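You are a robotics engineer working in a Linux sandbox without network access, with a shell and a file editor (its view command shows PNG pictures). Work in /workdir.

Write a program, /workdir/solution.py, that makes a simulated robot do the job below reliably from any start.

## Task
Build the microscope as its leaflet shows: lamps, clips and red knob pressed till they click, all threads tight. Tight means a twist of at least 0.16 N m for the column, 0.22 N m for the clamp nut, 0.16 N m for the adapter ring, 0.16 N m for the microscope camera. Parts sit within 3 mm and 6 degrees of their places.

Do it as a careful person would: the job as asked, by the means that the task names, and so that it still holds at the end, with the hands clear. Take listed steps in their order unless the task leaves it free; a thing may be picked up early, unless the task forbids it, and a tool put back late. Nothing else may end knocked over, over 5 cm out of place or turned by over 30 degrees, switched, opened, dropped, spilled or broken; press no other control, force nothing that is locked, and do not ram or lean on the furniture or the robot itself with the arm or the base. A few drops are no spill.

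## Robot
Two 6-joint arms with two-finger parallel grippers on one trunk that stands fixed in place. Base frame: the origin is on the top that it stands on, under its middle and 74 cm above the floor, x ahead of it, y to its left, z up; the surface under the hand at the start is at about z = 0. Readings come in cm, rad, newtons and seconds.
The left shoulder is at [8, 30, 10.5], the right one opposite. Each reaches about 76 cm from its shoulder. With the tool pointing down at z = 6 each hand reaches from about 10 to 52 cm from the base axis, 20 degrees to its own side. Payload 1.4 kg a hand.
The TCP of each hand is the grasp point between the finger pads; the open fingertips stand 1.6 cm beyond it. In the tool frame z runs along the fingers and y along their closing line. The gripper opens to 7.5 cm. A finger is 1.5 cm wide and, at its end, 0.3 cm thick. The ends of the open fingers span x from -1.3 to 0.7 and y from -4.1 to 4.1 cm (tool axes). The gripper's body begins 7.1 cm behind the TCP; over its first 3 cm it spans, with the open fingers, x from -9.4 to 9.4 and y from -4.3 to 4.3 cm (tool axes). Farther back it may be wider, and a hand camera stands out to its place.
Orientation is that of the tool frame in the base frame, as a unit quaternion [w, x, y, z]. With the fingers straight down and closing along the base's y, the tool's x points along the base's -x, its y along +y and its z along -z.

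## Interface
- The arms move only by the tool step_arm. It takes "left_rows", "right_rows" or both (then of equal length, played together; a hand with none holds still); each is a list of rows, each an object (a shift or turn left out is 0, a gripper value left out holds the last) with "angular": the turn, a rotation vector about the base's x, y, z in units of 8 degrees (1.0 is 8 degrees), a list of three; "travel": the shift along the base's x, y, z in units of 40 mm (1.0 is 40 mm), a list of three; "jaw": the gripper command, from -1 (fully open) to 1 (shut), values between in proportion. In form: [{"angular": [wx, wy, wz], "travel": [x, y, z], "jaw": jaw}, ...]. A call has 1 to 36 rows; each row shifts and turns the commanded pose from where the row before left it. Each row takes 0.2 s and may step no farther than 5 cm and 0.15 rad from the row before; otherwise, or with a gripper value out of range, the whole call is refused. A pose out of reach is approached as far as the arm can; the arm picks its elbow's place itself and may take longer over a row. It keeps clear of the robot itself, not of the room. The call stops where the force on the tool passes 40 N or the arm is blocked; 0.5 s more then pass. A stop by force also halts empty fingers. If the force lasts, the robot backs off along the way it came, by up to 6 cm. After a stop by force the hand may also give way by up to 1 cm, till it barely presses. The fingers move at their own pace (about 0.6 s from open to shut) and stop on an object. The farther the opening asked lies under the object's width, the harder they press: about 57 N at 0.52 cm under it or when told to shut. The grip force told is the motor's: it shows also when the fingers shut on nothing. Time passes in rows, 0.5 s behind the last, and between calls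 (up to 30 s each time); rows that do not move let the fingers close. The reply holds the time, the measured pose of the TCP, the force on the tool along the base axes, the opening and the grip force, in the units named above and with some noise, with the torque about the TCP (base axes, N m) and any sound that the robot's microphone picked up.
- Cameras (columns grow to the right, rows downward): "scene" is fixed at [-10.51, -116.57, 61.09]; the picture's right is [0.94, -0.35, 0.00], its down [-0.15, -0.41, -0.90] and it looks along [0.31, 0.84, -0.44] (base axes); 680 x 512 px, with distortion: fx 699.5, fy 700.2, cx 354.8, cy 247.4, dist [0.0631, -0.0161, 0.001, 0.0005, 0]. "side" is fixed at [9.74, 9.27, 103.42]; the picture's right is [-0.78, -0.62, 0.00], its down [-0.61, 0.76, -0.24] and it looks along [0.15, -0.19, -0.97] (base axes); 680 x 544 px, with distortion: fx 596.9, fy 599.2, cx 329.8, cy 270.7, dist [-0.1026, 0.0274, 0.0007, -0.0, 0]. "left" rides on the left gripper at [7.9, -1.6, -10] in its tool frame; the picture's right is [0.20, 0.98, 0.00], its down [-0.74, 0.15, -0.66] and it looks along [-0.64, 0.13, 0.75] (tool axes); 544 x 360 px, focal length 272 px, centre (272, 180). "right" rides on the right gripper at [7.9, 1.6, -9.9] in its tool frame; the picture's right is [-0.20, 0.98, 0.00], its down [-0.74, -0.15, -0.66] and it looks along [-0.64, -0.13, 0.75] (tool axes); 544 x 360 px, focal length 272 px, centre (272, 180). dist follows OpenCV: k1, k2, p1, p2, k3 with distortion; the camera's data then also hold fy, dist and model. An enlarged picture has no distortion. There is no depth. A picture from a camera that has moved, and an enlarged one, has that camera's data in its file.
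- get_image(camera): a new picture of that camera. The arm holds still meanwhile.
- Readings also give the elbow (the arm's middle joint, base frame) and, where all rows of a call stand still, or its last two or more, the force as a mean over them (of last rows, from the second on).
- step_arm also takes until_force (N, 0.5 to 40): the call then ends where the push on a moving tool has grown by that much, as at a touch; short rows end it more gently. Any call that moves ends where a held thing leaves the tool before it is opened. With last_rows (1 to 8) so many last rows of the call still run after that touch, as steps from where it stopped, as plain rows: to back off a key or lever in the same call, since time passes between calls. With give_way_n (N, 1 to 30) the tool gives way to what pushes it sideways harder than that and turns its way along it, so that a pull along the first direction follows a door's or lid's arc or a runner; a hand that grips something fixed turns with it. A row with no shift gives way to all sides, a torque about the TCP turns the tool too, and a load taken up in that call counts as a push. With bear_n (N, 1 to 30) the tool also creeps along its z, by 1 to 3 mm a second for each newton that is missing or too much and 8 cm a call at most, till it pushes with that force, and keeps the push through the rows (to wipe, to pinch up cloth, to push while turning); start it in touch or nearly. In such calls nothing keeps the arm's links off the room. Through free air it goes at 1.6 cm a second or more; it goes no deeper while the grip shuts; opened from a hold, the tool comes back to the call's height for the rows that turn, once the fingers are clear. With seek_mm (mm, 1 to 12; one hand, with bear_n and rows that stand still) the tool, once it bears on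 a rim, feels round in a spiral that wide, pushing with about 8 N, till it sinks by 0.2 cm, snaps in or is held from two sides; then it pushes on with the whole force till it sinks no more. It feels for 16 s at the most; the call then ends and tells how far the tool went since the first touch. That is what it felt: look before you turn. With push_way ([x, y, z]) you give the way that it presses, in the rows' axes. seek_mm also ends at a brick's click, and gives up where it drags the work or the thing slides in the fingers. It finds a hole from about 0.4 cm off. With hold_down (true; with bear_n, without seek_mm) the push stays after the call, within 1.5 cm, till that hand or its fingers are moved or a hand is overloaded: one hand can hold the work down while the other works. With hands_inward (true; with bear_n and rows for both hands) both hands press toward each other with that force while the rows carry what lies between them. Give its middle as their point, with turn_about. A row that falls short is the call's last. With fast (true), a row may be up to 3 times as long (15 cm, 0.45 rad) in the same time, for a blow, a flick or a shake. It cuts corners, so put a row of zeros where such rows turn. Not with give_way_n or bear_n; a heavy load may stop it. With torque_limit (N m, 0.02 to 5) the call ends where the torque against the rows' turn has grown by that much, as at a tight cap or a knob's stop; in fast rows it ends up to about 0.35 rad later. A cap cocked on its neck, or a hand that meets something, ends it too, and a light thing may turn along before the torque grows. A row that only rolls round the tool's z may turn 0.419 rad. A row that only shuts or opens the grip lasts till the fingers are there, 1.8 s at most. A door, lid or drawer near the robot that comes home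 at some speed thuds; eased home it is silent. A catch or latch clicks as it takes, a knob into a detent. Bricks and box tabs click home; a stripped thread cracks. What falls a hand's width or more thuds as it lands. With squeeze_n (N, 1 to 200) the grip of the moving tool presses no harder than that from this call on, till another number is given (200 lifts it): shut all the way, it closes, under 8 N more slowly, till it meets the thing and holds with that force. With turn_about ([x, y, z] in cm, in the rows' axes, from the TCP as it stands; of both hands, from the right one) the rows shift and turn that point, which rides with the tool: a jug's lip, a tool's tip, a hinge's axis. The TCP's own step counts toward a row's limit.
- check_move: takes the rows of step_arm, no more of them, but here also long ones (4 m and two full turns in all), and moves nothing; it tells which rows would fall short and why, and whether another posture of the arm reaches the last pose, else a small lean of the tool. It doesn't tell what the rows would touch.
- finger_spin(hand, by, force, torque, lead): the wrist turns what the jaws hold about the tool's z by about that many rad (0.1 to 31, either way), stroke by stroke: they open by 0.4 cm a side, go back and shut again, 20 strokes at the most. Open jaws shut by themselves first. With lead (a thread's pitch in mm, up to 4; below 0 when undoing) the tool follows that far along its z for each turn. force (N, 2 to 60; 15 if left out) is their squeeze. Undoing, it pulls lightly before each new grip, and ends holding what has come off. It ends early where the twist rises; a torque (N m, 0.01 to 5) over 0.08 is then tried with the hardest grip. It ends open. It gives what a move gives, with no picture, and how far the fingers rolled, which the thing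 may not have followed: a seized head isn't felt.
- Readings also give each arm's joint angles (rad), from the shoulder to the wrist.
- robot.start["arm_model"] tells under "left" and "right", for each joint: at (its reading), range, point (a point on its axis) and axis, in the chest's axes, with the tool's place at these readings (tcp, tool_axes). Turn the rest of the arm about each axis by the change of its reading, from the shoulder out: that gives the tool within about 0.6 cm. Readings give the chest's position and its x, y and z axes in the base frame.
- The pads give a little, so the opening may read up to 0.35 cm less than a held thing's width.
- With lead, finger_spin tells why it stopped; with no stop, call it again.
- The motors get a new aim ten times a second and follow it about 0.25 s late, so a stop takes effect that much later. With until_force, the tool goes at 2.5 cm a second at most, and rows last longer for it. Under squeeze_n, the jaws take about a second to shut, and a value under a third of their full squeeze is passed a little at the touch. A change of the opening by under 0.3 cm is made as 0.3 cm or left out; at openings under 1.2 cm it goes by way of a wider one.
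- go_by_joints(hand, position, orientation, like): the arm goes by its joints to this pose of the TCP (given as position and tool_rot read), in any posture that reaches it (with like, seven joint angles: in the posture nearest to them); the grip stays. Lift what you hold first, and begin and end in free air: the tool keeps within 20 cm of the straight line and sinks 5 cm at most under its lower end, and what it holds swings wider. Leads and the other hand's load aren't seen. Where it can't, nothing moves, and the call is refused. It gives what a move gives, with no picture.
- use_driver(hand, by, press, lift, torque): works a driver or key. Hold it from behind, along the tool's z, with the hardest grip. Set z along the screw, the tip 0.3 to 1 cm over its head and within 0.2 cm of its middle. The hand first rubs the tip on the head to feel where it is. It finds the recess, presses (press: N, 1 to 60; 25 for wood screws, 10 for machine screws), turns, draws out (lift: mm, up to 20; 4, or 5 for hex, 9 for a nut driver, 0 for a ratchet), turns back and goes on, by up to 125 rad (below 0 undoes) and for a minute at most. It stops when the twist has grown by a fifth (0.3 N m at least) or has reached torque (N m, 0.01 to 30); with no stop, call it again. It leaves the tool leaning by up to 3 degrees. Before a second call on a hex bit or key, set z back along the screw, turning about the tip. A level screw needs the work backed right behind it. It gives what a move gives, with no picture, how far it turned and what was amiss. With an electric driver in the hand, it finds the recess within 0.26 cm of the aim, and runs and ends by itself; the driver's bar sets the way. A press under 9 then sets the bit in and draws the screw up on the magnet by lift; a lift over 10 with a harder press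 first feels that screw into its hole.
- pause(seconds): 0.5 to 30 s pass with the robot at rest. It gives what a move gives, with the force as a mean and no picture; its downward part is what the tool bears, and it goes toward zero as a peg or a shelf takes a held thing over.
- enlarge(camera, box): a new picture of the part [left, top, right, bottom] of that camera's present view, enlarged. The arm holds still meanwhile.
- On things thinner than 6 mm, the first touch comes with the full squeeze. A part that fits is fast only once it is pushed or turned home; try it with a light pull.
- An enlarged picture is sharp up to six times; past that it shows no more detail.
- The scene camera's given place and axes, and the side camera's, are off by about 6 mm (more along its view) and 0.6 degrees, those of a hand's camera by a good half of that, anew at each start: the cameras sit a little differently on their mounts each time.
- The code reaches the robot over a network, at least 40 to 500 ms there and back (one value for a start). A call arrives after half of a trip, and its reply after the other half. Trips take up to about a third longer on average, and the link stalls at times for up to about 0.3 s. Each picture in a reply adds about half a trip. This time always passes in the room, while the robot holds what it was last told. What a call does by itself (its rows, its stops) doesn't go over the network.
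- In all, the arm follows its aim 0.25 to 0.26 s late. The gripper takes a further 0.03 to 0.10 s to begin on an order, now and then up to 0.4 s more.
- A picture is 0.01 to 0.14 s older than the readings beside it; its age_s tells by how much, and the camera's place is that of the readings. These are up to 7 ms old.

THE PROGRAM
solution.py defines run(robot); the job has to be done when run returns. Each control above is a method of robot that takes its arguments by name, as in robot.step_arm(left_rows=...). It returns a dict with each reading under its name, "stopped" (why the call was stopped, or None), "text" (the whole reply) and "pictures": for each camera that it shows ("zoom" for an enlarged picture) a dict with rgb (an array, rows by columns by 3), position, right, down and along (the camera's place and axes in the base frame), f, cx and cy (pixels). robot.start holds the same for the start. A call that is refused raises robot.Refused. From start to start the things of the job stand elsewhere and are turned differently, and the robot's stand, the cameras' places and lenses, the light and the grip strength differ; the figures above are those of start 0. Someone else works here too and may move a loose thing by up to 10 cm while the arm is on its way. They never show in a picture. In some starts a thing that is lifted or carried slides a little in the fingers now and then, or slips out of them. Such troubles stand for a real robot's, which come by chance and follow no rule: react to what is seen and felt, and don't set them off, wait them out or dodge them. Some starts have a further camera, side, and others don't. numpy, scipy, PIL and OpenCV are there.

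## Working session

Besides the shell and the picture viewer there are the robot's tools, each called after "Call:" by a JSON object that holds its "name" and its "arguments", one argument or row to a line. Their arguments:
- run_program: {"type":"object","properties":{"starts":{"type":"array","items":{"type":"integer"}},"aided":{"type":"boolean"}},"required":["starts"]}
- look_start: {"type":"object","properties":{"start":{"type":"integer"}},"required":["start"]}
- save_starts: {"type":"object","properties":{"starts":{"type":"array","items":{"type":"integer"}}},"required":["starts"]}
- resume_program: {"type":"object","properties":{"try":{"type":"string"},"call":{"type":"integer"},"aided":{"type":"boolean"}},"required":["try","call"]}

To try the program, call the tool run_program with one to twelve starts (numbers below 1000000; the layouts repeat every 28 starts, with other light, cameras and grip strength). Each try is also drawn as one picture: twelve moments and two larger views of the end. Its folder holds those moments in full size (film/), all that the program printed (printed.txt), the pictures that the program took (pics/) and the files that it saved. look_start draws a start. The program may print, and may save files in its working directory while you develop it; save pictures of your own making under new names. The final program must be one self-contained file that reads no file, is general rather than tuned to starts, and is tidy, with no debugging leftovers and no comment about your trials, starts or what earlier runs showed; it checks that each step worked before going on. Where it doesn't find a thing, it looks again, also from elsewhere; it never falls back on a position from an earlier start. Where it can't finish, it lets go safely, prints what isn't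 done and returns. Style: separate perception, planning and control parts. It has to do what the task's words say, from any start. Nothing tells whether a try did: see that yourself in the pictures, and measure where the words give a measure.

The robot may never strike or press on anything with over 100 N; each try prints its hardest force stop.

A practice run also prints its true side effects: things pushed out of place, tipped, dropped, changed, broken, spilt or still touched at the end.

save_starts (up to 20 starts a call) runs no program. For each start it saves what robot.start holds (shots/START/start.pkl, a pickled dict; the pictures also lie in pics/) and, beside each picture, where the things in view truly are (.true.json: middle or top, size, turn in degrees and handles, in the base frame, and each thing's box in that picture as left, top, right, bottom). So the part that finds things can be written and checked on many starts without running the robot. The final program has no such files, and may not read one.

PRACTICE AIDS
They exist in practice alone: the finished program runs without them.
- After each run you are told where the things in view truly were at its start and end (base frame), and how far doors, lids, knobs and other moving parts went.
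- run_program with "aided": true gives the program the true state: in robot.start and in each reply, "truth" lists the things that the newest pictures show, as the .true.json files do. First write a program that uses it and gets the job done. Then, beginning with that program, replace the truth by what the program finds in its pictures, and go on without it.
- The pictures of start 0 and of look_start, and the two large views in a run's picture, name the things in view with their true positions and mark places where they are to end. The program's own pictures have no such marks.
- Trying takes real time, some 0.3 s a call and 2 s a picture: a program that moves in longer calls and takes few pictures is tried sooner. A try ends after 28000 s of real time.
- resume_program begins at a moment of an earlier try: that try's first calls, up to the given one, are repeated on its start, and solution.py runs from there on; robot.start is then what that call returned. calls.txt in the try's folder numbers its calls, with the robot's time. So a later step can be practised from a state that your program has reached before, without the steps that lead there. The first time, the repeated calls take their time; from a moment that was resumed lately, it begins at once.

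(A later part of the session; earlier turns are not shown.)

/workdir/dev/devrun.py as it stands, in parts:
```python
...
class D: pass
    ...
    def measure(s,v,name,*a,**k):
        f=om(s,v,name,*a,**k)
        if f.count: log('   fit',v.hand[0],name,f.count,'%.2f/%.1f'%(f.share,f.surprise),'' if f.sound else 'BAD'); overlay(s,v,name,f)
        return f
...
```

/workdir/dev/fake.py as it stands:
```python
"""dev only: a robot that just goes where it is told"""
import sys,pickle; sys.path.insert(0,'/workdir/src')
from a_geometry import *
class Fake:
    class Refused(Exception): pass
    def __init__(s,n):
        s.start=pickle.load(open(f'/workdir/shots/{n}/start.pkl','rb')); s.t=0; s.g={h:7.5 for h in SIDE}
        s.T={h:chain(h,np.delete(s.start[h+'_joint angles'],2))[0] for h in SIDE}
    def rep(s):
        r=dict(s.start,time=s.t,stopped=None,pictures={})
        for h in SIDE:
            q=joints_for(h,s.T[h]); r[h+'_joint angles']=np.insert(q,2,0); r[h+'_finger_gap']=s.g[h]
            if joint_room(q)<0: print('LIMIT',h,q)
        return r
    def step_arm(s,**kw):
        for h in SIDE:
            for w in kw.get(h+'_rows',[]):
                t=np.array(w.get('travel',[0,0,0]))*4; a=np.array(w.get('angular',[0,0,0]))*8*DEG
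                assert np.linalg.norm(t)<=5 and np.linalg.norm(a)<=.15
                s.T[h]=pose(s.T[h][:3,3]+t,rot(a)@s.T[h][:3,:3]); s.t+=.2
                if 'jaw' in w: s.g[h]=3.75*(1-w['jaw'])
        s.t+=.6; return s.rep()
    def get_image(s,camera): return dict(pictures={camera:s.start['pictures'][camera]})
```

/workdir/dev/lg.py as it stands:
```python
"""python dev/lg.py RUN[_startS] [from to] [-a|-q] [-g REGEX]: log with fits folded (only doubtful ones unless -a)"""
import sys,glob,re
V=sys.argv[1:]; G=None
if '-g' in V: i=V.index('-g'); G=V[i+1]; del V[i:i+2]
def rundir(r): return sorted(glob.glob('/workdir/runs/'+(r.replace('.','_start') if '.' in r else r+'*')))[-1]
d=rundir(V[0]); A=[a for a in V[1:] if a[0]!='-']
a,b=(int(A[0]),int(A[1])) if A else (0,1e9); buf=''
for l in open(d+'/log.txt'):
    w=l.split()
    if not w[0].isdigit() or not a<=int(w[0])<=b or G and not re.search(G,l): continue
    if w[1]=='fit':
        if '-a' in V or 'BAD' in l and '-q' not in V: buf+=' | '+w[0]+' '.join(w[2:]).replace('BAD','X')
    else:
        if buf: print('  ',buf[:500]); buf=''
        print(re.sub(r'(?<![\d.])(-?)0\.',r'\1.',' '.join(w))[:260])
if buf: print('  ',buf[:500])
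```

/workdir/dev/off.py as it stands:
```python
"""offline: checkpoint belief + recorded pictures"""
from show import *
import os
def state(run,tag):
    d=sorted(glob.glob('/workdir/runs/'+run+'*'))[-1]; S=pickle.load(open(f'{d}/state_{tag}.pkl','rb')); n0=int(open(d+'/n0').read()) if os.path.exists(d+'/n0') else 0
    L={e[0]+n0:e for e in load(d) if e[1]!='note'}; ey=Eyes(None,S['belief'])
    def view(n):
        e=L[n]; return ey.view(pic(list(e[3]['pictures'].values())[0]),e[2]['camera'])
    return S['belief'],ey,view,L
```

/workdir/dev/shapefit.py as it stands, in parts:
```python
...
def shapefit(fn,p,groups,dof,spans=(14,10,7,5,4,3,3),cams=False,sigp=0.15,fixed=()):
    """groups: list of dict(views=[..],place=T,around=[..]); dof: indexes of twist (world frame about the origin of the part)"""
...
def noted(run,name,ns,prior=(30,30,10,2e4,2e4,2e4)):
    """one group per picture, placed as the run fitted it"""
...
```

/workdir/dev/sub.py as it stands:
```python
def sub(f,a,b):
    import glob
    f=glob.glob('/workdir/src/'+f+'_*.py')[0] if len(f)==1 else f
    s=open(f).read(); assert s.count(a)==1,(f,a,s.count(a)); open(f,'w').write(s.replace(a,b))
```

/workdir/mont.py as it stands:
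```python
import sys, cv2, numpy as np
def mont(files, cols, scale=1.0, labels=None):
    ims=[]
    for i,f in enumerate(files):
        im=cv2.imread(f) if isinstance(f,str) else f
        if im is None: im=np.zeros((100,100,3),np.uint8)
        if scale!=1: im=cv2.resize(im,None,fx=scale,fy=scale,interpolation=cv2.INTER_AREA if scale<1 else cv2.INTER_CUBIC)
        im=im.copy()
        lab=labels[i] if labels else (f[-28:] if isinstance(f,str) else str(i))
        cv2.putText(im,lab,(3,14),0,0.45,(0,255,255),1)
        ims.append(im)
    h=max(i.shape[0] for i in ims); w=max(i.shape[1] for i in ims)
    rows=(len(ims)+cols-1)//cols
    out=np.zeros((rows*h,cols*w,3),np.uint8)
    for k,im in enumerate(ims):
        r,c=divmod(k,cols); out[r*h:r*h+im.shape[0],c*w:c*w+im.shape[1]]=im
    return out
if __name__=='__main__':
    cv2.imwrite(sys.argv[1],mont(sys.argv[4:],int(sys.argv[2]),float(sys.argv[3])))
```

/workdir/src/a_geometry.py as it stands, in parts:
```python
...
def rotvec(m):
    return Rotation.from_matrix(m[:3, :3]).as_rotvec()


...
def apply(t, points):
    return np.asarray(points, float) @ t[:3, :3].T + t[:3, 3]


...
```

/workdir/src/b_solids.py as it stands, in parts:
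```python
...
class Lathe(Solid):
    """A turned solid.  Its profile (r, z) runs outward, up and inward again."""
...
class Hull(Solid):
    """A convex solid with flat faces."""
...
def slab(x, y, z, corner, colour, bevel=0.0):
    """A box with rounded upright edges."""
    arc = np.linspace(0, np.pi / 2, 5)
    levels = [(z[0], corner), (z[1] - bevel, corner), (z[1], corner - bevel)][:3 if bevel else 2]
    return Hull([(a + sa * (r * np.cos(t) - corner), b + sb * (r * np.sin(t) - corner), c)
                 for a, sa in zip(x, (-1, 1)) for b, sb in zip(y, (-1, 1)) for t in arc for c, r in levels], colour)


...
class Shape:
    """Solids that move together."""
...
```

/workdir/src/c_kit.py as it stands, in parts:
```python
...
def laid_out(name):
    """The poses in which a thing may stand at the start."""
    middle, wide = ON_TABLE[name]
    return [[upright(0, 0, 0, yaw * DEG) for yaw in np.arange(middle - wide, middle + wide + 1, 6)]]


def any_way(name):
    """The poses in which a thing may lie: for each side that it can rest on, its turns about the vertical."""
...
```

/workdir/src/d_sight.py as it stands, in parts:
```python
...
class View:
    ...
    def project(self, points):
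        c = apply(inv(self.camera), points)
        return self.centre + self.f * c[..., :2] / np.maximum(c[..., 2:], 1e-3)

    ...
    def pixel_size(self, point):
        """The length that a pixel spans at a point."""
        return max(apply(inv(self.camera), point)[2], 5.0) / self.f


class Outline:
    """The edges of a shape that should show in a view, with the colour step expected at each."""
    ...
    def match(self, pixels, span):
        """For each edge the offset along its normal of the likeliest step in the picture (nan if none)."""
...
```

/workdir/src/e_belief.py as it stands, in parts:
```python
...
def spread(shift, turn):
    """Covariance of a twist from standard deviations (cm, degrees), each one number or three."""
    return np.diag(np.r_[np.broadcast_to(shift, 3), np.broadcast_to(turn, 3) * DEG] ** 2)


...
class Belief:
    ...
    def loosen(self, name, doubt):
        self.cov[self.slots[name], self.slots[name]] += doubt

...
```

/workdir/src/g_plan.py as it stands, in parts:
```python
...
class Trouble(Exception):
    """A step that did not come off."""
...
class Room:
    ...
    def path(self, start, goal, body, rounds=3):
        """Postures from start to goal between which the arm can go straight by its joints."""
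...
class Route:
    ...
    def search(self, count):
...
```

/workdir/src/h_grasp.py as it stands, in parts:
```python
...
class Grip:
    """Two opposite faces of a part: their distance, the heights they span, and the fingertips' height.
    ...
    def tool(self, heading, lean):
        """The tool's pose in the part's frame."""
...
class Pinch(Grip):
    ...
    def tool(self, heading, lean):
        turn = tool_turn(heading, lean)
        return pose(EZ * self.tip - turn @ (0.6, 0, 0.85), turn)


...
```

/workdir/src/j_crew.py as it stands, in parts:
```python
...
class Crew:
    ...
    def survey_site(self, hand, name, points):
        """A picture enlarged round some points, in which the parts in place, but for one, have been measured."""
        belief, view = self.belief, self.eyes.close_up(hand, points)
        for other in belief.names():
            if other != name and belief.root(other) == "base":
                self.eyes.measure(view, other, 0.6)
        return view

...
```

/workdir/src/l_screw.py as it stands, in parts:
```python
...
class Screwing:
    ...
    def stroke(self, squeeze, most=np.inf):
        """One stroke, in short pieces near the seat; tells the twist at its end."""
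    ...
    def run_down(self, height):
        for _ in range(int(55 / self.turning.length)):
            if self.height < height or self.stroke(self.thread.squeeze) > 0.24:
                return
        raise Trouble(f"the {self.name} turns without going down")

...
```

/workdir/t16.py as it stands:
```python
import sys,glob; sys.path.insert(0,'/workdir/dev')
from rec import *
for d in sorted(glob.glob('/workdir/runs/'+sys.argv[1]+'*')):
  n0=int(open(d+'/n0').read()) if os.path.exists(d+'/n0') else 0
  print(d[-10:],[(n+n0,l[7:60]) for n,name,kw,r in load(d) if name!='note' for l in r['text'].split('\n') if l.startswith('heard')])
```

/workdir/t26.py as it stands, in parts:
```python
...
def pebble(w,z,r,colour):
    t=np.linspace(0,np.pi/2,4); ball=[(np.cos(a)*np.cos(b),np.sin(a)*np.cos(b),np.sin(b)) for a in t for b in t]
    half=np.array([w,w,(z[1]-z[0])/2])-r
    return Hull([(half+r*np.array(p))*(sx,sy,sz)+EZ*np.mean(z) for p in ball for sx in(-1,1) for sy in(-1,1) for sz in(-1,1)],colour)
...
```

```bash
cd /workdir && cat > /tmp/e.py <<'EOF'
import sys; sys.path.insert(0,'/workdir/dev')
from sub import sub
sub('b','''def rod(radius''','''def pebble(half, z, corner, colour):
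    """A square box that is rounded all over."""
    arc, inner = np.linspace(0, np.pi / 2, 4), np.array([half, half, (z[1] - z[0]) / 2]) - corner
    ball = corner * np.array([(np.cos(a) * np.cos(b), np.sin(a) * np.cos(b), np.sin(b)) for a in arc for b in arc])
    return Hull(np.vstack([(inner + ball) * signs + EZ * np.mean(z) for signs in product((-1, 1), repeat=3)]), colour)


def rod(radius''')
sub('a','from itertools import cycle','from itertools import cycle, product')
sub('c','''        rod(1.58, (0, 0.95), BLACK), slab((-2.32, 2.32), (-2.32, 2.32), (0.95, 4.18), 0.3, BLUE),
        *[box((-1.7, 1.7), (0.6 * k - 0.11, 0.6 * k + 0.11), (4.18, 4.2), BLACK) for k in np.arange(-2.5, 3)]),''','''        rod(1.75, (0, 0.81), BLACK), pebble(2.48, (0.81, 4.34), 0.31, BLUE),
        *[box((-1.93, 1.93), (y - 0.11, y + 0.11), (4.3, 4.36), BLACK) for y in 0.625 * np.arange(-2.5, 3)]),''')
sub('h','Grip(4.64, (0.95, 4.18), z, along=a) for a in (0, 90) for z in (1.2, 2.0, 2.8)]','Grip(4.96, (1.05, 4.1), z, along=a) for a in (0, 90) for z in (1.2, 2.0, 2.8)]')
EOF
python /tmp/e.py && python dev/lg.py 039 1150 1230 -q | cut -c1-170 | head -90; cat dev/replay.py; cat t14.py
```

```text
1150 nudged [ .07 .03 .33 -.2 .42 .09] [-.05 1.16 3.53]
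1153 let go [ .07 .03 .33 -.2 .42 .09]
1155 END camera [ .02 .03 .06 -.17 -.63 -. ]
1155 SAVED camera on wall 57 cpu 11
1155 TURN camera left 70.00 126.00 1.20
1164 turn 34.35 .06 [-2.2 .7 .9] .11 4.80
1165 turn 34.35 .01 [-2.3 .8 .5] .11 4.80
1168 turn 29.99 .03 [-.1 -.6 3.1] .14 4.80
1169 turn 29.99 .05 [-1.9 1.2 1.3] .14 4.80
1170 turn 29.99 .04 [-2. .1 .2] .14 4.80
1173 turn 29.84 .03 [-.1 .1 1.4] .14 4.80
1174 turn 29.84 .05 [-.2 .5 2. ] .14 4.80
1175 turn 29.84 .05 [-2.3 .2 .8] .14 4.80
1178 turn 30.19 .07 [-.1 -1.4 2.8] .14 4.80
1179 turn 30.19 .03 [ .3 -.4 1.3] .14 4.80
1180 turn 30.19 .02 [-3.2 .2 .2] .14 4.80
1183 turn 30.09 .07 [-.9 .8 1.3] .12 4.80
1184 turn 30.09 .06 [ 1.2 -1.1 3.1] .12 4.80
1185 turn 30.09 .02 [-1.3 .7 .6] .12 4.80
1188 turn 30.14 .07 [ .9 -1.8 2.7] .11 4.80
1189 turn 30.14 .02 [-1.2 .7 1.6] .11 4.80
1190 turn 30.14 .05 [-1.8 .4 .2] .11 4.80
1193 turn 30.06 .03 [ .8 -.7 2.7] .10 4.80
1194 turn 30.06 .04 [-1. .7 1.7] .10 4.80
1195 turn 30.06 .04 [-.8 .3 1. ] .10 4.80
1198 turn 30.15 .06 [-.5 -.2 2.7] .08 4.80
1199 turn 30.15 -.00 [-1.8 -1. 1.1] .08 4.80
1200 turn 30.15 .05 [-2.5 . .5] .08 4.80
1203 turn 30.08 .05 [-.6 -.6 2. ] .06 4.80
1204 turn 30.08 .06 [-1.1 -.1 1.1] .06 4.80
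1205 turn 30.08 .02 [-4.3 1.2 .9] .06 4.80
1208 turn 29.96 .08 [ 1.2 -4.1 4.6] .04 4.80
1209 turn 29.96 .04 [-.5 .3 1.7] .04 4.80
1210 turn 29.96 .04 [-4.8 1.2 -.5] .04 4.80
1212 askew -23.44
1213 turn -23.44 -.00 [.1 1.9 1.4] .03 4.80
1215 askew -.03
1218 SAVED camera down wall 281 cpu 21
1218 TURN lens right 88.00 84.00 6.17
1220 TAKE camera left 42.00 180.00 2.80 (0, 0)
1225 SAVED crash wall 298 cpu 28
"""dev only: feed recorded replies back to the program"""
import sys,glob; sys.path[:0]=['/workdir/dev','/workdir']
from devrun import *
from rec import load,pic
def rundir(r): return sorted(glob.glob('/workdir/runs/'+(r.replace('.','_start') if '.' in r else r+'*')))[-1]
class Done(Exception): pass
class Tape:
    def __init__(s,run):
        s.d=rundir(run); s.L={n:(name,kw,r) for n,name,kw,r in load(s.d) if name!='note'}; s.n0=int(open(s.d+'/n0').read()) if os.path.exists(s.d+'/n0') else 0
    def state(s,tag):
        """a Builder as it was at a checkpoint (or at the start)"""
        class R: start=s.L[0][2]
        if tag is None: s.n=0; s.b=Builder(R); return s.b
        S=pickle.load(open(f'{s.d}/state_{tag}.pkl','rb')); s.n=S['call']; R.start=s.L[s.n-s.n0][2]; b=s.b=Builder(R,S['belief'])
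        for k,v in S['attrs'].items(): setattr(b,k,v)
        return b
    def view(s,n):
        """the picture of call n, with the joints read up to there"""
        for k in range(s.n+1,n+1): s.b.arms['left'].read(s.L[k-s.n0][2])
        s.n=n; name,kw,r=s.L[n-s.n0]; return s.b.eyes.view(pic(list(r['pictures'].values())[0]),kw['camera'])
    def pictures(s,a,b): return [n+s.n0 for n,(name,kw,r) in s.L.items() if a<=n+s.n0<=b and name in('get_image','enlarge')]
import sys,glob; sys.path.insert(0,'dev')
from devrun import *
from fake import Fake
def offline(run,tag='crash'):
    d=sorted(glob.glob('/workdir/runs/'+(run.replace('.','_start') if '.' in run else run+'*')))[-1]; S=pickle.load(open(f'{d}/state_{tag}.pkl','rb'))
    S['belief'].lost=getattr(S['belief'],'lost',set()); S['attrs'].setdefault('sought',{})
    b=Builder(Fake(0)); b.belief=b.eyes.belief=S['belief']
    for k,v in S['attrs'].items(): setattr(b,k,v)
    for h,a in b.arms.items(): a.belief=b.belief; a.error=b.belief.errors[h]
    return b,b.belief
if __name__=='__main__':
    b,B=offline('026'); l=b.load; room=b.room('left'); body=room.body()
    place=upright(16,2,0,-60*DEG); q=joints_for('left',shifted(place@l.hold,3*EZ)); q0=b.arms['left'].joints
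    print(q0,q,room.clearance(q0,body),room.clearance(q,body),b.room('left',other_arm=False).clearance(q,body), b.arms['right'].tool[:3,3],knuckle_out('left',q))
    for s in np.linspace(0,1,11): print('%.1f'%room.clearance(q0+s*(q-q0),body),end=' ')
    print([(n,B.place(n)[:3,3].round()) for n in B.names() if B.parent[n] is None])
    t=time.time()
    try: print(len(room.path(q0,q,body)))
    except NoWay: print('no')
    print(time.time()-t)
```

```bash
cd /workdir && cat > /tmp/e.py <<'EOF'
import sys; sys.path.insert(0,'/workdir/dev')
from sub import sub
sub('l','''        except Trouble:
            twist = None
        self.at = end
''','''        except Trouble:
            twist, short = None, self.thread.sense * rotvec(arm.tool @ inv(self.turning.tool(end)))[2]
            end, angle = end - short, angle - short
        self.at = end
''')
EOF
python /tmp/e.py; cat solution.py
```

```text
import sys; sys.path.insert(0,'/workdir/dev')
from devrun import *
def run(robot):
    robot,b,B,S=resume(robot,'038','adapter')
    def on(k):
        p=b.fetch(k); b.deliver(b.load,p)
    def main():
        b.settle_down('adapter')
        b.persist(on,'camera'); save(b,'camera on')
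        b.run_on('camera'); save(b,'camera down')
        b.screw('lens'); b.examine('camera'); log('yaw',b.yaw_on_base('camera')/DEG); save(b,'camera')
    guard(b,main)
```

Call:
{"name": "resume_program", "arguments": {
  "try": "038_start1",
  "call": 1124
}}

```text
start 1: the program ran to its end; ended at 3169 s after 260 calls; force stops 0; side effects: scope camera is still touched; picture: runs/040_start1/film.png
truly, at the start (base frame, cm): microscope base middle [32.2, -7.7, 2.0], turned -97.0 degrees; stage plate middle [32.0, -42.8, 1.8], turned -90.0 degrees; collar middle [24.8, 19.3, 0.6], turned -99.0 degrees; lamp bracket middle [27.2, 6.9, 1.0], turned -92.0 degrees; ring light middle [40.3, -25.1, 1.1], turned -68.0 degrees; spacer tube middle [30.3, 14.9, 2.3], turned -68.0 degrees; focus arm middle [26.5, -22.3, 2.0], turned -91.0 degrees; screen bracket middle [44.2, 16.5, 0.9], turned -97.0 degrees; brass washer middle [33.6, -34.6, 1.7], turned -90.0 degrees; zoom lens middle [31.7, 22.1, 4.8], turned -113.0 degrees; small monitor middle [47.4, -43.8, 4.4], turned -90.0 degrees; stage clip middle [40.4, -43.3, 1.9], turned -90.0 degrees; spot lamp middle [39.9, -33.6, 4.4], turned -90.0 degrees; stage clip middle [40.4, -47.8, 1.9], turned -90.0 degrees; spot lamp middle [39.9, -38.3, 4.4], turned -90.0 degrees; dimmer knob middle [38.0, 11.9, 0.9], turned -81.0 degrees
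truly, at the end (base frame, cm): microscope base middle [32.2, -7.7, 2.0], turned -97.0 degrees; stage plate middle [29.7, -7.3, 2.3], turned 36.0 degrees; collar middle [39.6, -8.5, 8.2], turned -162.0 degrees; lamp bracket middle [33.9, -7.7, 9.8], turned -98.0 degrees; ring light middle [29.7, -7.1, 10.1], turned -82.0 degrees; spacer tube middle [39.6, -8.5, 13.0], turned -142.0 degrees; focus arm middle [34.2, -7.7, 17.2], turned -99.0 degrees; screen bracket middle [38.6, -15.3, 20.2], turned -98.0 degrees; brass washer middle [39.6, -8.5, 21.0], turned -70.0 degrees; zoom lens middle [29.8, -6.9, 16.9], turned -140.0 degrees; small monitor middle [47.4, -43.8, 4.4], turned -90.0 degrees; stage clip middle [32.4, -5.5, 3.1], turned -96.0 degrees; spot lamp middle [35.8, -2.3, 5.6], turned -96.0 degrees; stage clip middle [31.9, -9.8, 3.1], turned -96.0 degrees; spot lamp middle [34.5, -13.8, 5.6], turned -97.0 degrees; dimmer knob middle [23.1, -12.5, 3.2], turned 158.0 degrees
CRASH 1384 Trouble('the camera turns without going down') ['s:main:10', 'm:run_on:66', 'l:run_down:96']
```

```bash
cd /workdir && python dev/lg.py 040 -q | cut -c1-150 | awk 'NR<45 || NR%6==0' | head -90; python dev/lg.py 040 1370 1384 -a | cut -c1-150
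```

```text
1127 TAKE camera right 35.00 180.00 2.00 (0, 0)
1134 at grasp [ .05 -.08 .06 .17 .02 .07]
1135 width 4.76 4.96
1137 in hand True [-.2 .01 .3 -1.09 .41 -.16] force [-.6 -1.3 -2.4]
1140 remeasured right 1 [ .19 -.46 1.09 .42 -1.57 1.07]
1143 remeasured left 0 [ .2 -.47 1.09 .41 -1.52 1.05]
1149 aligned [ .01 .03 1.03 .24 .08 -.04]
1150 lowered .15 [-.09 -.04 .33 .08 .24 .03] [-.6 .8 2.8]
1153 let go [-.09 -.04 .33 .08 .24 .03]
1163 TROUBLE the camera is not where it should be
1169 looking for camera [29.21 -7.45 . ]
1172 looking for camera [8.15 7.56 3.01]
1174 looking for camera [9.5 8.04 2.84]
1176 looking for camera [22 24 0]
1178 looking for camera [27.54 32.77 2.83]
1180 looking for camera [38 24 0]
1182 looking for camera [22 8 0]
1184 looking for camera [38 8 0]
1186 looking for camera [22 -8 0]
1189 looking for camera [38 -8 0]
1189 no way to the viewpoint
1191 looking for camera [ 22 -24 0]
1193 looking for camera [ 38 -24 0]
1195 looking for camera [ 22 -40 0]
1197 looking for camera [ 38 -40 0]
1199 looking for camera [22 24 0]
1201 looking for camera [38 24 0]
1203 looking for camera [51.47 23.18 2.99]
1205 looking for camera [22 8 0]
1207 looking for camera [8.13 8.28 2.49]
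1209 looking for camera [8.47 8.16 2.48]
1210 looking for camera [38 8 0]
1212 looking for camera [22 -8 0]
1215 looking for camera [38 -8 0]
1215 no way to the viewpoint
1217 looking for camera [ 22 -24 0]
1219 looking for camera [ 38 -24 0]
1221 looking for camera [ 22 -40 0]
1223 looking for camera [ 38 -40 0]
1225 looking for camera [22 24 0]
1227 looking for camera [ 8.16 10.11 3.38]
1229 looking for camera [8.1 8.27 2.48]
1231 looking for camera [38 24 0]
1233 looking for camera [22 8 0]
1245 width 4.76 4.96
1261 let go [-.12 -.09 .35 -.53 .46 -.14]
1277 turn 28.14 .01 [-1.4 1.2 .8] .13 4.80
1287 turn 30.00 .06 [-.6 -1.3 2.7] .14 4.80
1303 turn 90.06 .03 [-1.5 .8 .3] .21 4.80
1317 turn 30.02 .02 [-.1 .1 1.5] .15 4.76
1327 turn 30.07 .04 [-.1 .1 2.1] .12 4.76
1337 turn 30.01 .06 [ .7 -1.3 1.9] .13 4.80
1347 turn 30.00 .04 [-1.1 .3 1.1] .13 4.76
1357 turn 30.00 .07 [-.2 .1 1.9] .13 4.80
1367 turn 29.85 .02 [-.6 -1.2 2.6] .13 4.80
1377 turn 29.99 .06 [-1.5 .2 1. ] .13 4.80
1384 SAVED crash wall 2041 cpu 1034
    | 1371l nut 89 0.79/1.0 | 1371l screen bracket 31 0.65/0.5 | 1371l adapter 199 0.42/1.9 X | 1371l washer 42 0.64/0.3 | 1371l camera 197 0.87/0.8
1372 turn 30.03 .02 [ .8 -1. 2.9] .13 4.80
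1373 turn 30.03 .08 [-.9 .8 1.1] .13 4.80
1374 turn 30.03 .02 [-3.1 .9 .3] .13 4.80
    | 1376l nut 86 0.76/1.5 | 1376l screen bracket 35 0.63/0.5 | 1376l adapter 192 0.33/0.9 X | 1376l washer 41 0.59/0.1 X | 1376l camera 192 0.86/1.7
1377 turn 29.99 .06 [-1.5 .2 1. ] .13 4.80
1378 turn 29.99 .09 [-1.4 .7 1.1] .13 4.80
1379 turn 29.99 .08 [-4.2 1.9 -.1] .13 4.80
    | 1381l nut 92 0.79/0.6 | 1381l screen bracket 32 0.56/0.5 X | 1381l adapter 201 0.33/1.3 X | 1381l washer 44 0.68/0.2 | 1381l camera 196 0.89/0.8
1382 turn 29.83 .02 [1.1 .4 2.8] .12 4.76
1383 turn 29.83 .04 [-1.1 .7 1.6] .12 4.76
1384 turn 29.83 .01 [-3.5 1.4 . ] .12 4.76
1384 SAVED crash wall 2041 cpu 1034
```

```bash
cd /workdir && python dev/lg.py 040 1137 1168 -a | cut -c1-260; python dev/lg.py 040 1233 1275 -q | cut -c1-150; cat dev/ov.py; python t16.py 040
```

```text
    | 1137r camera 300 0.90/2.3
1137 in hand True [-.2 .01 .3 -1.09 .41 -.16] force [-.6 -1.3 -2.4]
    | 1139r screen bracket 167 0.39/1.1 X | 1139r focus arm 186 0.69/1.8 X | 1139r lamp bracket 47 0.75/1.2 | 1139r lens 129 0.71/1.9 | 1139r camera 300 0.92/0.8 | 1139r adapter 113 0.67/0.9 X | 1139r nut 45 0.84/1.4 | 1139r collar 15 1.00/0.4 X | 1140r nut 11
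1140 remeasured right 1 [ .19 -.46 1.09 .42 -1.57 1.07]
    | 1142l screen bracket 104 0.98/1.0 | 1142l focus arm 65 0.69/0.8 X | 1142l camera 59 0.15/0.5 X | 1142l adapter 69 0.61/0.8 X | 1142l nut 68 0.96/1.3 | 1142l washer 26 0.92/0.2 | 1143l adapter 300 0.53/3.0 X | 1143l camera 116 0.06/0.6 X
1143 remeasured left 0 [ .2 -.47 1.09 .41 -1.52 1.05]
    | 1145l lens 15 0.00/0.2 X | 1145l screen bracket 61 0.97/4.8 | 1145l adapter 207 0.63/1.7 | 1145l camera 143 0.16/1.2 X | 1146r nut 98 0.83/2.9 | 1146r screen bracket 235 0.71/3.2 | 1146r adapter 127 0.49/1.5 X | 1146r focus arm 180 0.77/0.4 | 1146r washe
1149 aligned [ .01 .03 1.03 .24 .08 -.04]
1150 lowered .15 [-.09 -.04 .33 .08 .24 .03] [-.6 .8 2.8]
1153 let go [-.09 -.04 .33 .08 .24 .03]
    | 1154l screen bracket 36 0.74/2.5 | 1154l adapter 173 0.47/1.6 X | 1155r nut 134 0.85/1.2 | 1155r screen bracket 234 0.73/2.2 | 1155r adapter 86 0.48/1.1 X | 1155r focus arm 150 0.85/0.7 | 1155r washer 46 0.57/0.4 X | 1155l camera 154 0.14/0.8 X | 1155r c
1163 TROUBLE the camera is not where it should be
    | 1167r base 298 0.67/2.7 X | 1167r column 14 0.86/0.7 X | 1167r lamp bracket 133 0.96/0.7 | 1167r lens 59 0.43/1.3 X | 1167r lamp 1 69 0.79/2.3 | 1167r lamp 2 67 0.85/0.6 | 1167r ring light 28 0.96/0.5 | 1167r plate 68 0.87/0.9 | 1167r spacer 19 0.96/0.3 
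1233 looking for camera [22 8 0]
1235 found camera [ 5.18 7.83 2.48 -124.45 -6.04 -124.45]
1237 TAKE camera left 49.00 180.00 2.80 (0, 0)
1244 at grasp [-.05 .04 .05 -.22 -.05 -.08]
1245 width 4.76 4.96
1247 in hand True [-.13 -.08 .07 -.32 -.63 -.14] force [-.2 .6 -1.7]
1250 remeasured left 1 [ .41 .3 1.19 .58 -.98 1.64]
1253 remeasured right 0 [ .42 .3 1.19 .55 -.98 1.67]
1257 aligned [ .02 .07 .8 .26 -.34 -.25]
1258 lowered .15 [-.12 -.09 .35 -.53 .46 -.14] [ 4. -3.1 5. ]
1261 let go [-.12 -.09 .35 -.53 .46 -.14]
1263 END camera [ .05 .02 .09 -.24 .86 -. ]
1263 SAVED camera on wall 1559 cpu 1020
1263 TURN camera left 70.00 126.00 1.20
1275 turn 28.14 .04 [ . -.9 2.9] .13 4.80
"""python dev/ov.py RUN n n n : pictures with fit overlays -> v/a.png"""
import sys,glob; sys.path[:0]=['/workdir/dev','/workdir']
from rec import *
from mont import mont
d=sorted(glob.glob('/workdir/runs/'+(sys.argv[1].replace('.','_start') if '.' in sys.argv[1] else sys.argv[1]+'*')))[-1]; L=load(d); n0=int(open(d+'/log.txt').readline().split()[0]) if 0 else 0
import os
if os.path.exists(d+'/n0'): n0=int(open(d+'/n0').read())
if os.path.exists('/workdir/v/a.png'): os.remove('/workdir/v/a.png')
P=sorted(e[0] for e in L if e[1] in('get_image','enlarge')); used=[]
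ims=[]; labs=[]; plain='-p' in sys.argv
for n in [int(a)-n0 for a in sys.argv[2:] if a[0]!='-']:
    n=min([k for k in P if k not in used],key=lambda k:abs(k-n-.1)); used.append(n)
    im=cv2.imread(glob.glob(f'{d}/im/{n:04d}_*')[0]); im=(255*(im/255.)**.85).astype(np.uint8)
    for e in L:
        if e[1]=='note' and e[2].get('n')==n and not plain:
            for p,ok in zip(e[2]['px'],e[2]['ok']): cv2.circle(im,tuple((p*16).round().astype(int).tolist()),10,(0,255,0) if ok else (255,0,255),-1,cv2.LINE_AA,4)
    ims.append(im); labs.append(str(n+n0))
cv2.imwrite('/workdir/v/a.png',mont(ims,min(3,len(ims)) if len(ims)!=4 else 2,1 if len(ims)<3 else .8,labs))
040_start1 []
```

```bash
cd /workdir && python dev/ov.py 040 1140 1143 1145 1146 1154 1155 1157 1160 1163
```

```text
(no output)
```

View /workdir/v/a.png

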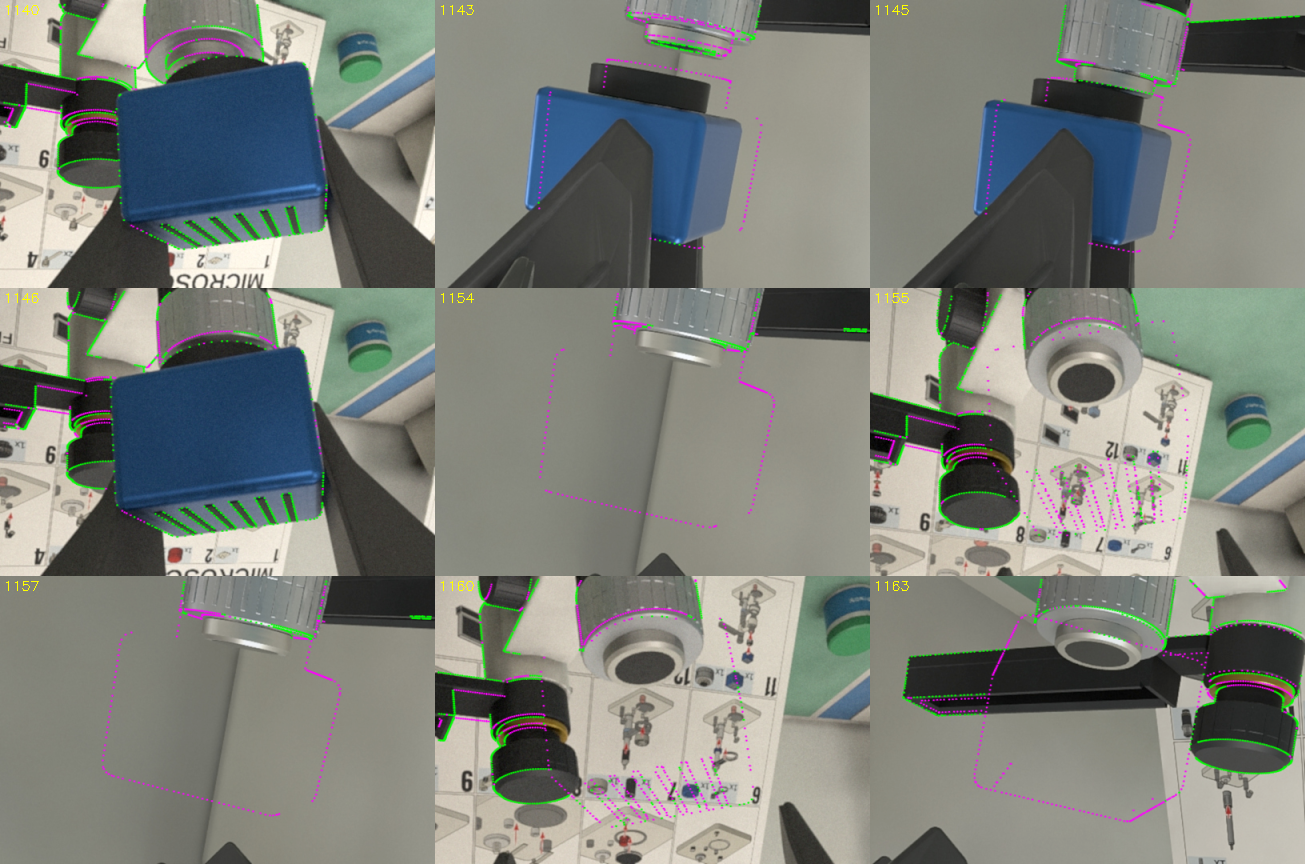

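```bash
cd /workdir && cat > /tmp/e.py <<'EOF'
import sys; sys.path.insert(0,'/workdir/dev')
from sub import sub
sub('c','''        rod(1.75, (0, 0.81), BLACK), pebble(2.48, (0.81, 4.34), 0.31, BLUE),
        *[box((-1.93, 1.93), (y - 0.11, y + 0.11), (4.3, 4.36), BLACK) for y in 0.625 * np.arange(-2.5, 3)]),''','''        rod(1.69, (0, 0.79), BLACK), pebble(2.39, (0.79, 4.19), 0.3, BLUE),
        *[box((-1.87, 1.87), (y - 0.1, y + 0.1), (4.15, 4.21), BLACK) for y in 0.6 * np.arange(-2.5, 3)]),''')
sub('h','Grip(4.96, (1.05, 4.1), z','Grip(4.8, (1.05, 3.95), z')
EOF
python /tmp/e.py; python dev/ov.py 040 1155 1157; cp v/a.png v/b.png; python dev/ov.py 040 1160 1143 -p; python - <<'EOF'
import cv2,numpy as np
a=cv2.imread('/workdir/v/a.png'); b=cv2.imread('/workdir/v/b.png'); cv2.imwrite('/workdir/v/a.png',np.vstack([b,a]))
EOF
```

```text
(no output)
```

View /workdir/v/a.png

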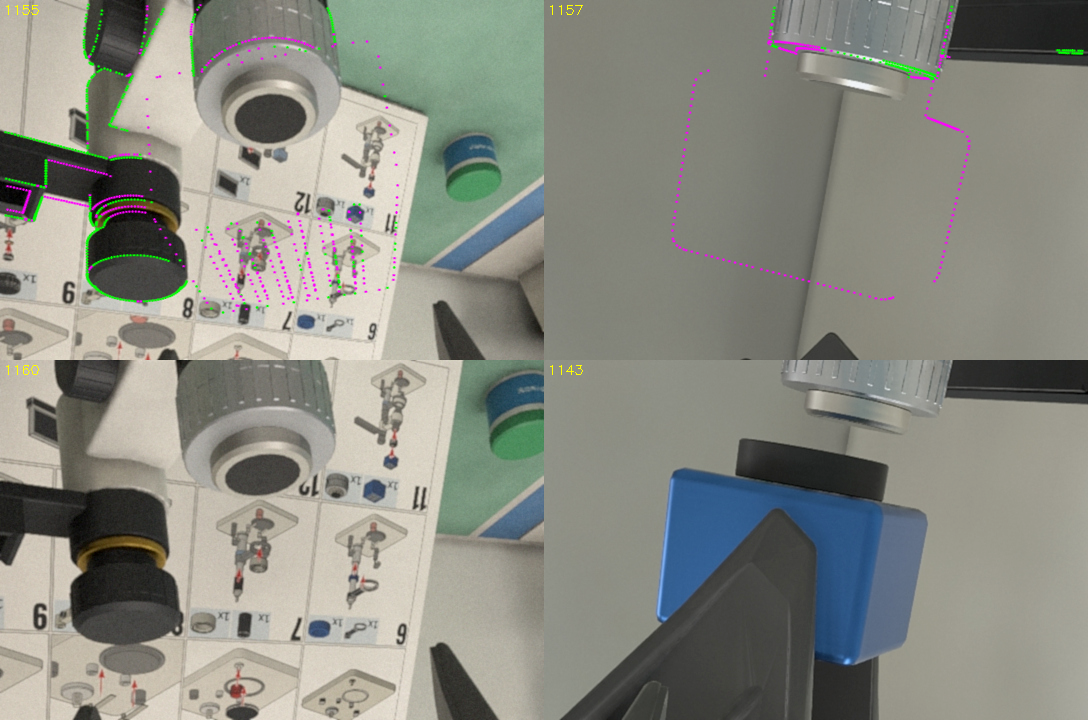

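```bash
cd /workdir && cat > t27.py <<'EOF'
import sys; sys.path.insert(0,'dev')
from shapefit import *
def ad(p):
    return Shape(Lathe([(0,0),(p['r']-p['b0'],0),(p['r'],p['b0']),(p['r'],p['h']-p['b']),(p['r']-p['b'],p['h']),(p['n'],p['h']),(p['n'],p['t']-p['c']),(p['n']-p['c'],p['t']),(p['g'],p['t']),(0,p['t'])],PEWTER,paint={4:STEEL,5:STEEL,6:STEEL,7:STEEL,8:SOOT}))
p=dict(r=1.8,b0=.1,b=.12,h=1.78,n=1.21,t=2.35,c=.1,g=.9)
G=noted('040','adapter',[1143,1154,1155,1157,1160,1163,1167,1168],prior=(1e4,1e4,1e4,1e7,1e7,1e7))+noted('038','adapter',range(1000,1125),prior=(1e4,1e4,1e4,1e7,1e7,1e7))[::3] if 0 else None
def nn(run,ns):
    out=[]
    for n in ns:
        try: out+=noted(run,'adapter',[n],prior=(1e4,1e4,1e4,1e7,1e7,1e7))
        except Exception as e: pass
    return out
G=nn('040',[1154,1155,1157,1160,1163])+nn('038',range(1020,1125))[::4]
print(len(G))
for g in G: g['around']=[]
for it in range(2): sh=shapefit(ad,p,G,list(range(5)),spans=(10,7,5,4,3,3) if not it else (5,4,3,2),fixed=('r','b0'))
ims=[]
for g in [G[i] for i in np.linspace(0,len(G)-1,9).astype(int)]:
    v=g['views'][0]; o=Outline(v,sh,g['place'],(),400); px=v.project(apply(g['place'],o.points)); ok=np.abs(o.match(px,3))<1.5; im=v.rgb.copy()
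    for a,k in zip(px,ok): cv2.circle(im,tuple((a*16).round().astype(int).tolist()),10,(0,255,0) if k else (255,0,255),-1,cv2.LINE_AA,4)
    c=v.project(apply(g['place'],(0,0,1.2))); s=int(2.6/v.pixel_size(g['place'][:3,3])); ims.append(cv2.resize(cv2.getRectSubPix(im,(2*s,2*s),tuple(map(float,c))),(330,330),interpolation=cv2.INTER_CUBIC))
cv2.imwrite('v/a.png',np.vstack([np.hstack(ims[i:i+3]) for i in (0,3,6)])[...,::-1])
EOF
python t27.py
```

```text
11
ad inl 0.71 b=0.04 h=1.88 n=1.18 t=2.40 c=0.11 g=0.87
ad inl 0.82 b=0.03 h=1.87 n=1.20 t=2.39 c=0.11 g=0.88
```

View /workdir/v/a.png

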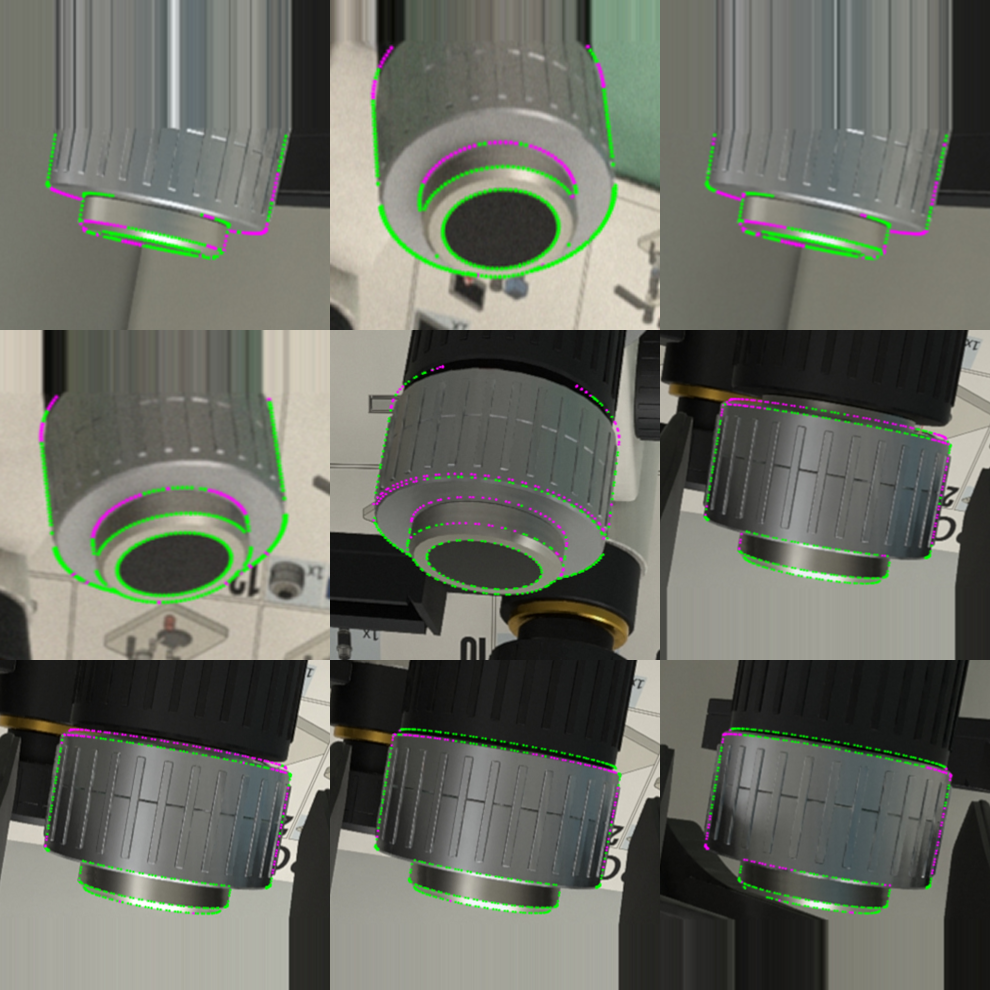

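```bash
cd /workdir && cat > /tmp/e.py <<'EOF'
import sys; sys.path.insert(0,'/workdir/dev')
from sub import sub
sub('c','''Lathe([(0, 0), (1.8, 0), (1.8, 1.78), (1.21, 1.78), (1.21, 2.23), (1.09, 2.35), (0.9, 2.35),
                            (0, 2.35)], PEWTER, paint={6: SOOT})),''','''Lathe([(0, 0), (1.78, 0), (1.78, 1.78), (1.2, 1.78), (1.2, 2.23), (1.09, 2.35), (0.88, 2.35),
                            (0, 2.35)], PEWTER, paint={6: SOOT})),''')
sub('f','''    def measure_fingers(self, view):''','''    def measure_widely(self, view, name):
        """Fit a thing that may lie some way off the place where it is believed to be."""
        more = spread(0.35, 3)
        self.belief.loosen(name, more)
        found = self.measure(view, name, 0.76).sound
        if not found:
            self.belief.loosen(name, -more)
        return found

    def measure_fingers(self, view):''')
sub('j','''        return self.eyes.measure(self.survey_site(hand, name, points), name, 0.55).sound
''','''        view = self.survey_site(hand, name, points)
        fit = self.eyes.measure(view, name, 0.55)
        return fit.sound or fit.count > 60 and self.eyes.measure_widely(view, name)
''')
sub('f','''WORK_AREA = ((9.0, 53.0), (-58.0, 37.0))''','''KIT_AREA, TABLE_AREA = ((9.0, 53.0), (-58.0, 37.0)), ((-4.0, 60.0), (-62.0, 45.0))''')
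sub('f','''def search(self, view, name, poses, sure=0.62):
        """Look for a thing all over the table in a view;''','''def search(self, view, name, poses, area, sure):
        """Look for a thing all over an area of the table in a view;''')
sub('f','rests, WORK_AREA, free)','rests, area, free)')
sub('j','''self.sought = {name: laid_out(name) for name in ON_TABLE}''','''self.sought = {name: (laid_out(name), KIT_AREA) for name in ON_TABLE}''')
sub('j','''for name, poses in list(self.sought.items()):''','''for name, (poses, area) in list(self.sought.items()):''')
sub('j','''search(view, name, poses, 0.47''','''search(view, name, poses, area, 0.47''')
sub('j','''= any_way(name), (0.3, was)''','''= (any_way(name), TABLE_AREA), (0.3, was)''')
sub('l','''    def run_down(self, height):
        for _ in range(int(55 / self.turning.length)):
            if self.height < height or self.stroke(self.thread.squeeze) > 0.24:
                return
        raise Trouble(f"the {self.name} turns without going down")
''','''    def run_down(self, height, turns=9.0):
        """Turn till the part is down to a height or meets with a twist; tells whether it came to that."""
        goal = self.turned + 2 * np.pi * turns
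        while self.turned < goal:
            if self.height < height or self.stroke(self.thread.squeeze) > 0.24:
                return True
        return False
''')
sub('l','''            self.run_down(-np.inf)
            twist''','''            if not self.run_down(-np.inf):
                raise Trouble(f"the {self.name} turns without getting tight")
            twist''')
sub('l','''self.arm, self.at = crew.arms[self.turning.hand], self.turning.length / 2''','''self.arm, self.at, self.turned = crew.arms[self.turning.hand], self.turning.length / 2, 0.0''')
sub('l','''        self.at = end
''','''        self.at, self.turned = end, self.turned + max(angle, 0.1)
''')
sub('m','''        screwing.run_down(0.05)
''','''        screwing.run_down(0.05, 3.6)
''')
EOF
python /tmp/e.py; grep -n "WORK_AREA" -r src dev t1*.py | head
```

```text
t18.py:13:    print(n,f.place[:2,3],'share %.2f like %.2f paint %.2f free %.2f'%(f.share,likeness(f,sh,B.things()),P.agreement(v,px,v.inside(px)),is_free(v,free,px).mean()),[p[:2,3].round() for p in scan(v,sh,[upright(0,0,0,y*DEG) for y in np.arange(mid-wide,mid+wide+1,6)],WORK_AREA,free)])grep: src/__pycache__/f_find.cpython-313.pyc: binary file matches
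```

Call:
{"name": "resume_program", "arguments": {
  "try": "038_start1",
  "call": 1124
}}

```text
start 1: the program ran to its end; ended at 2544 s after 325 calls; force stops 0; side effects: scope camera is still touched; picture: runs/041_start1/film.png
truly, at the start (base frame, cm): microscope base middle [32.2, -7.7, 2.0], turned -97.0 degrees; stage plate middle [32.0, -42.8, 1.8], turned -90.0 degrees; collar middle [24.8, 19.3, 0.6], turned -99.0 degrees; lamp bracket middle [27.2, 6.9, 1.0], turned -92.0 degrees; ring light middle [40.3, -25.1, 1.1], turned -68.0 degrees; spacer tube middle [30.3, 14.9, 2.3], turned -68.0 degrees; focus arm middle [26.5, -22.3, 2.0], turned -91.0 degrees; screen bracket middle [44.2, 16.5, 0.9], turned -97.0 degrees; brass washer middle [33.6, -34.6, 1.7], turned -90.0 degrees; zoom lens middle [31.7, 22.1, 4.8], turned -113.0 degrees; small monitor middle [47.4, -43.8, 4.4], turned -90.0 degrees; stage clip middle [40.4, -43.3, 1.9], turned -90.0 degrees; spot lamp middle [39.9, -33.6, 4.4], turned -90.0 degrees; stage clip middle [40.4, -47.8, 1.9], turned -90.0 degrees; spot lamp middle [39.9, -38.3, 4.4], turned -90.0 degrees; dimmer knob middle [38.0, 11.9, 0.9], turned -81.0 degrees
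truly, at the end (base frame, cm): microscope base middle [33.2, -7.3, 2.0], turned -94.0 degrees; stage plate middle [30.6, -7.0, 2.3], turned 39.0 degrees; collar middle [40.6, -7.8, 8.2], turned -168.0 degrees; lamp bracket middle [35.1, -6.1, 9.8], turned -107.0 degrees; ring light middle [31.2, -4.8, 10.1], turned -92.0 degrees; spacer tube middle [40.6, -7.8, 13.0], turned -161.0 degrees; focus arm middle [35.8, -5.4, 17.2], turned -117.0 degrees; screen bracket middle [37.6, -14.0, 20.2], turned -116.0 degrees; brass washer middle [40.6, -7.8, 21.0], turned -89.0 degrees; zoom lens middle [31.8, -3.3, 17.0], turned 13.0 degrees; small monitor middle [47.4, -43.8, 4.4], turned -90.0 degrees; stage clip middle [33.3, -5.1, 3.1], turned -94.0 degrees; spot lamp middle [36.6, -1.7, 5.6], turned -94.0 degrees; stage clip middle [33.0, -9.5, 3.1], turned -94.0 degrees; spot lamp middle [35.7, -13.3, 5.6], turned -94.0 degrees; dimmer knob middle [24.2, -12.4, 3.2], turned 161.0 degrees
CRASH 1449 Trouble('the lens turns without getting tight') ['s:main:11', 'm:screw:60', 'l:tighten:105']
```

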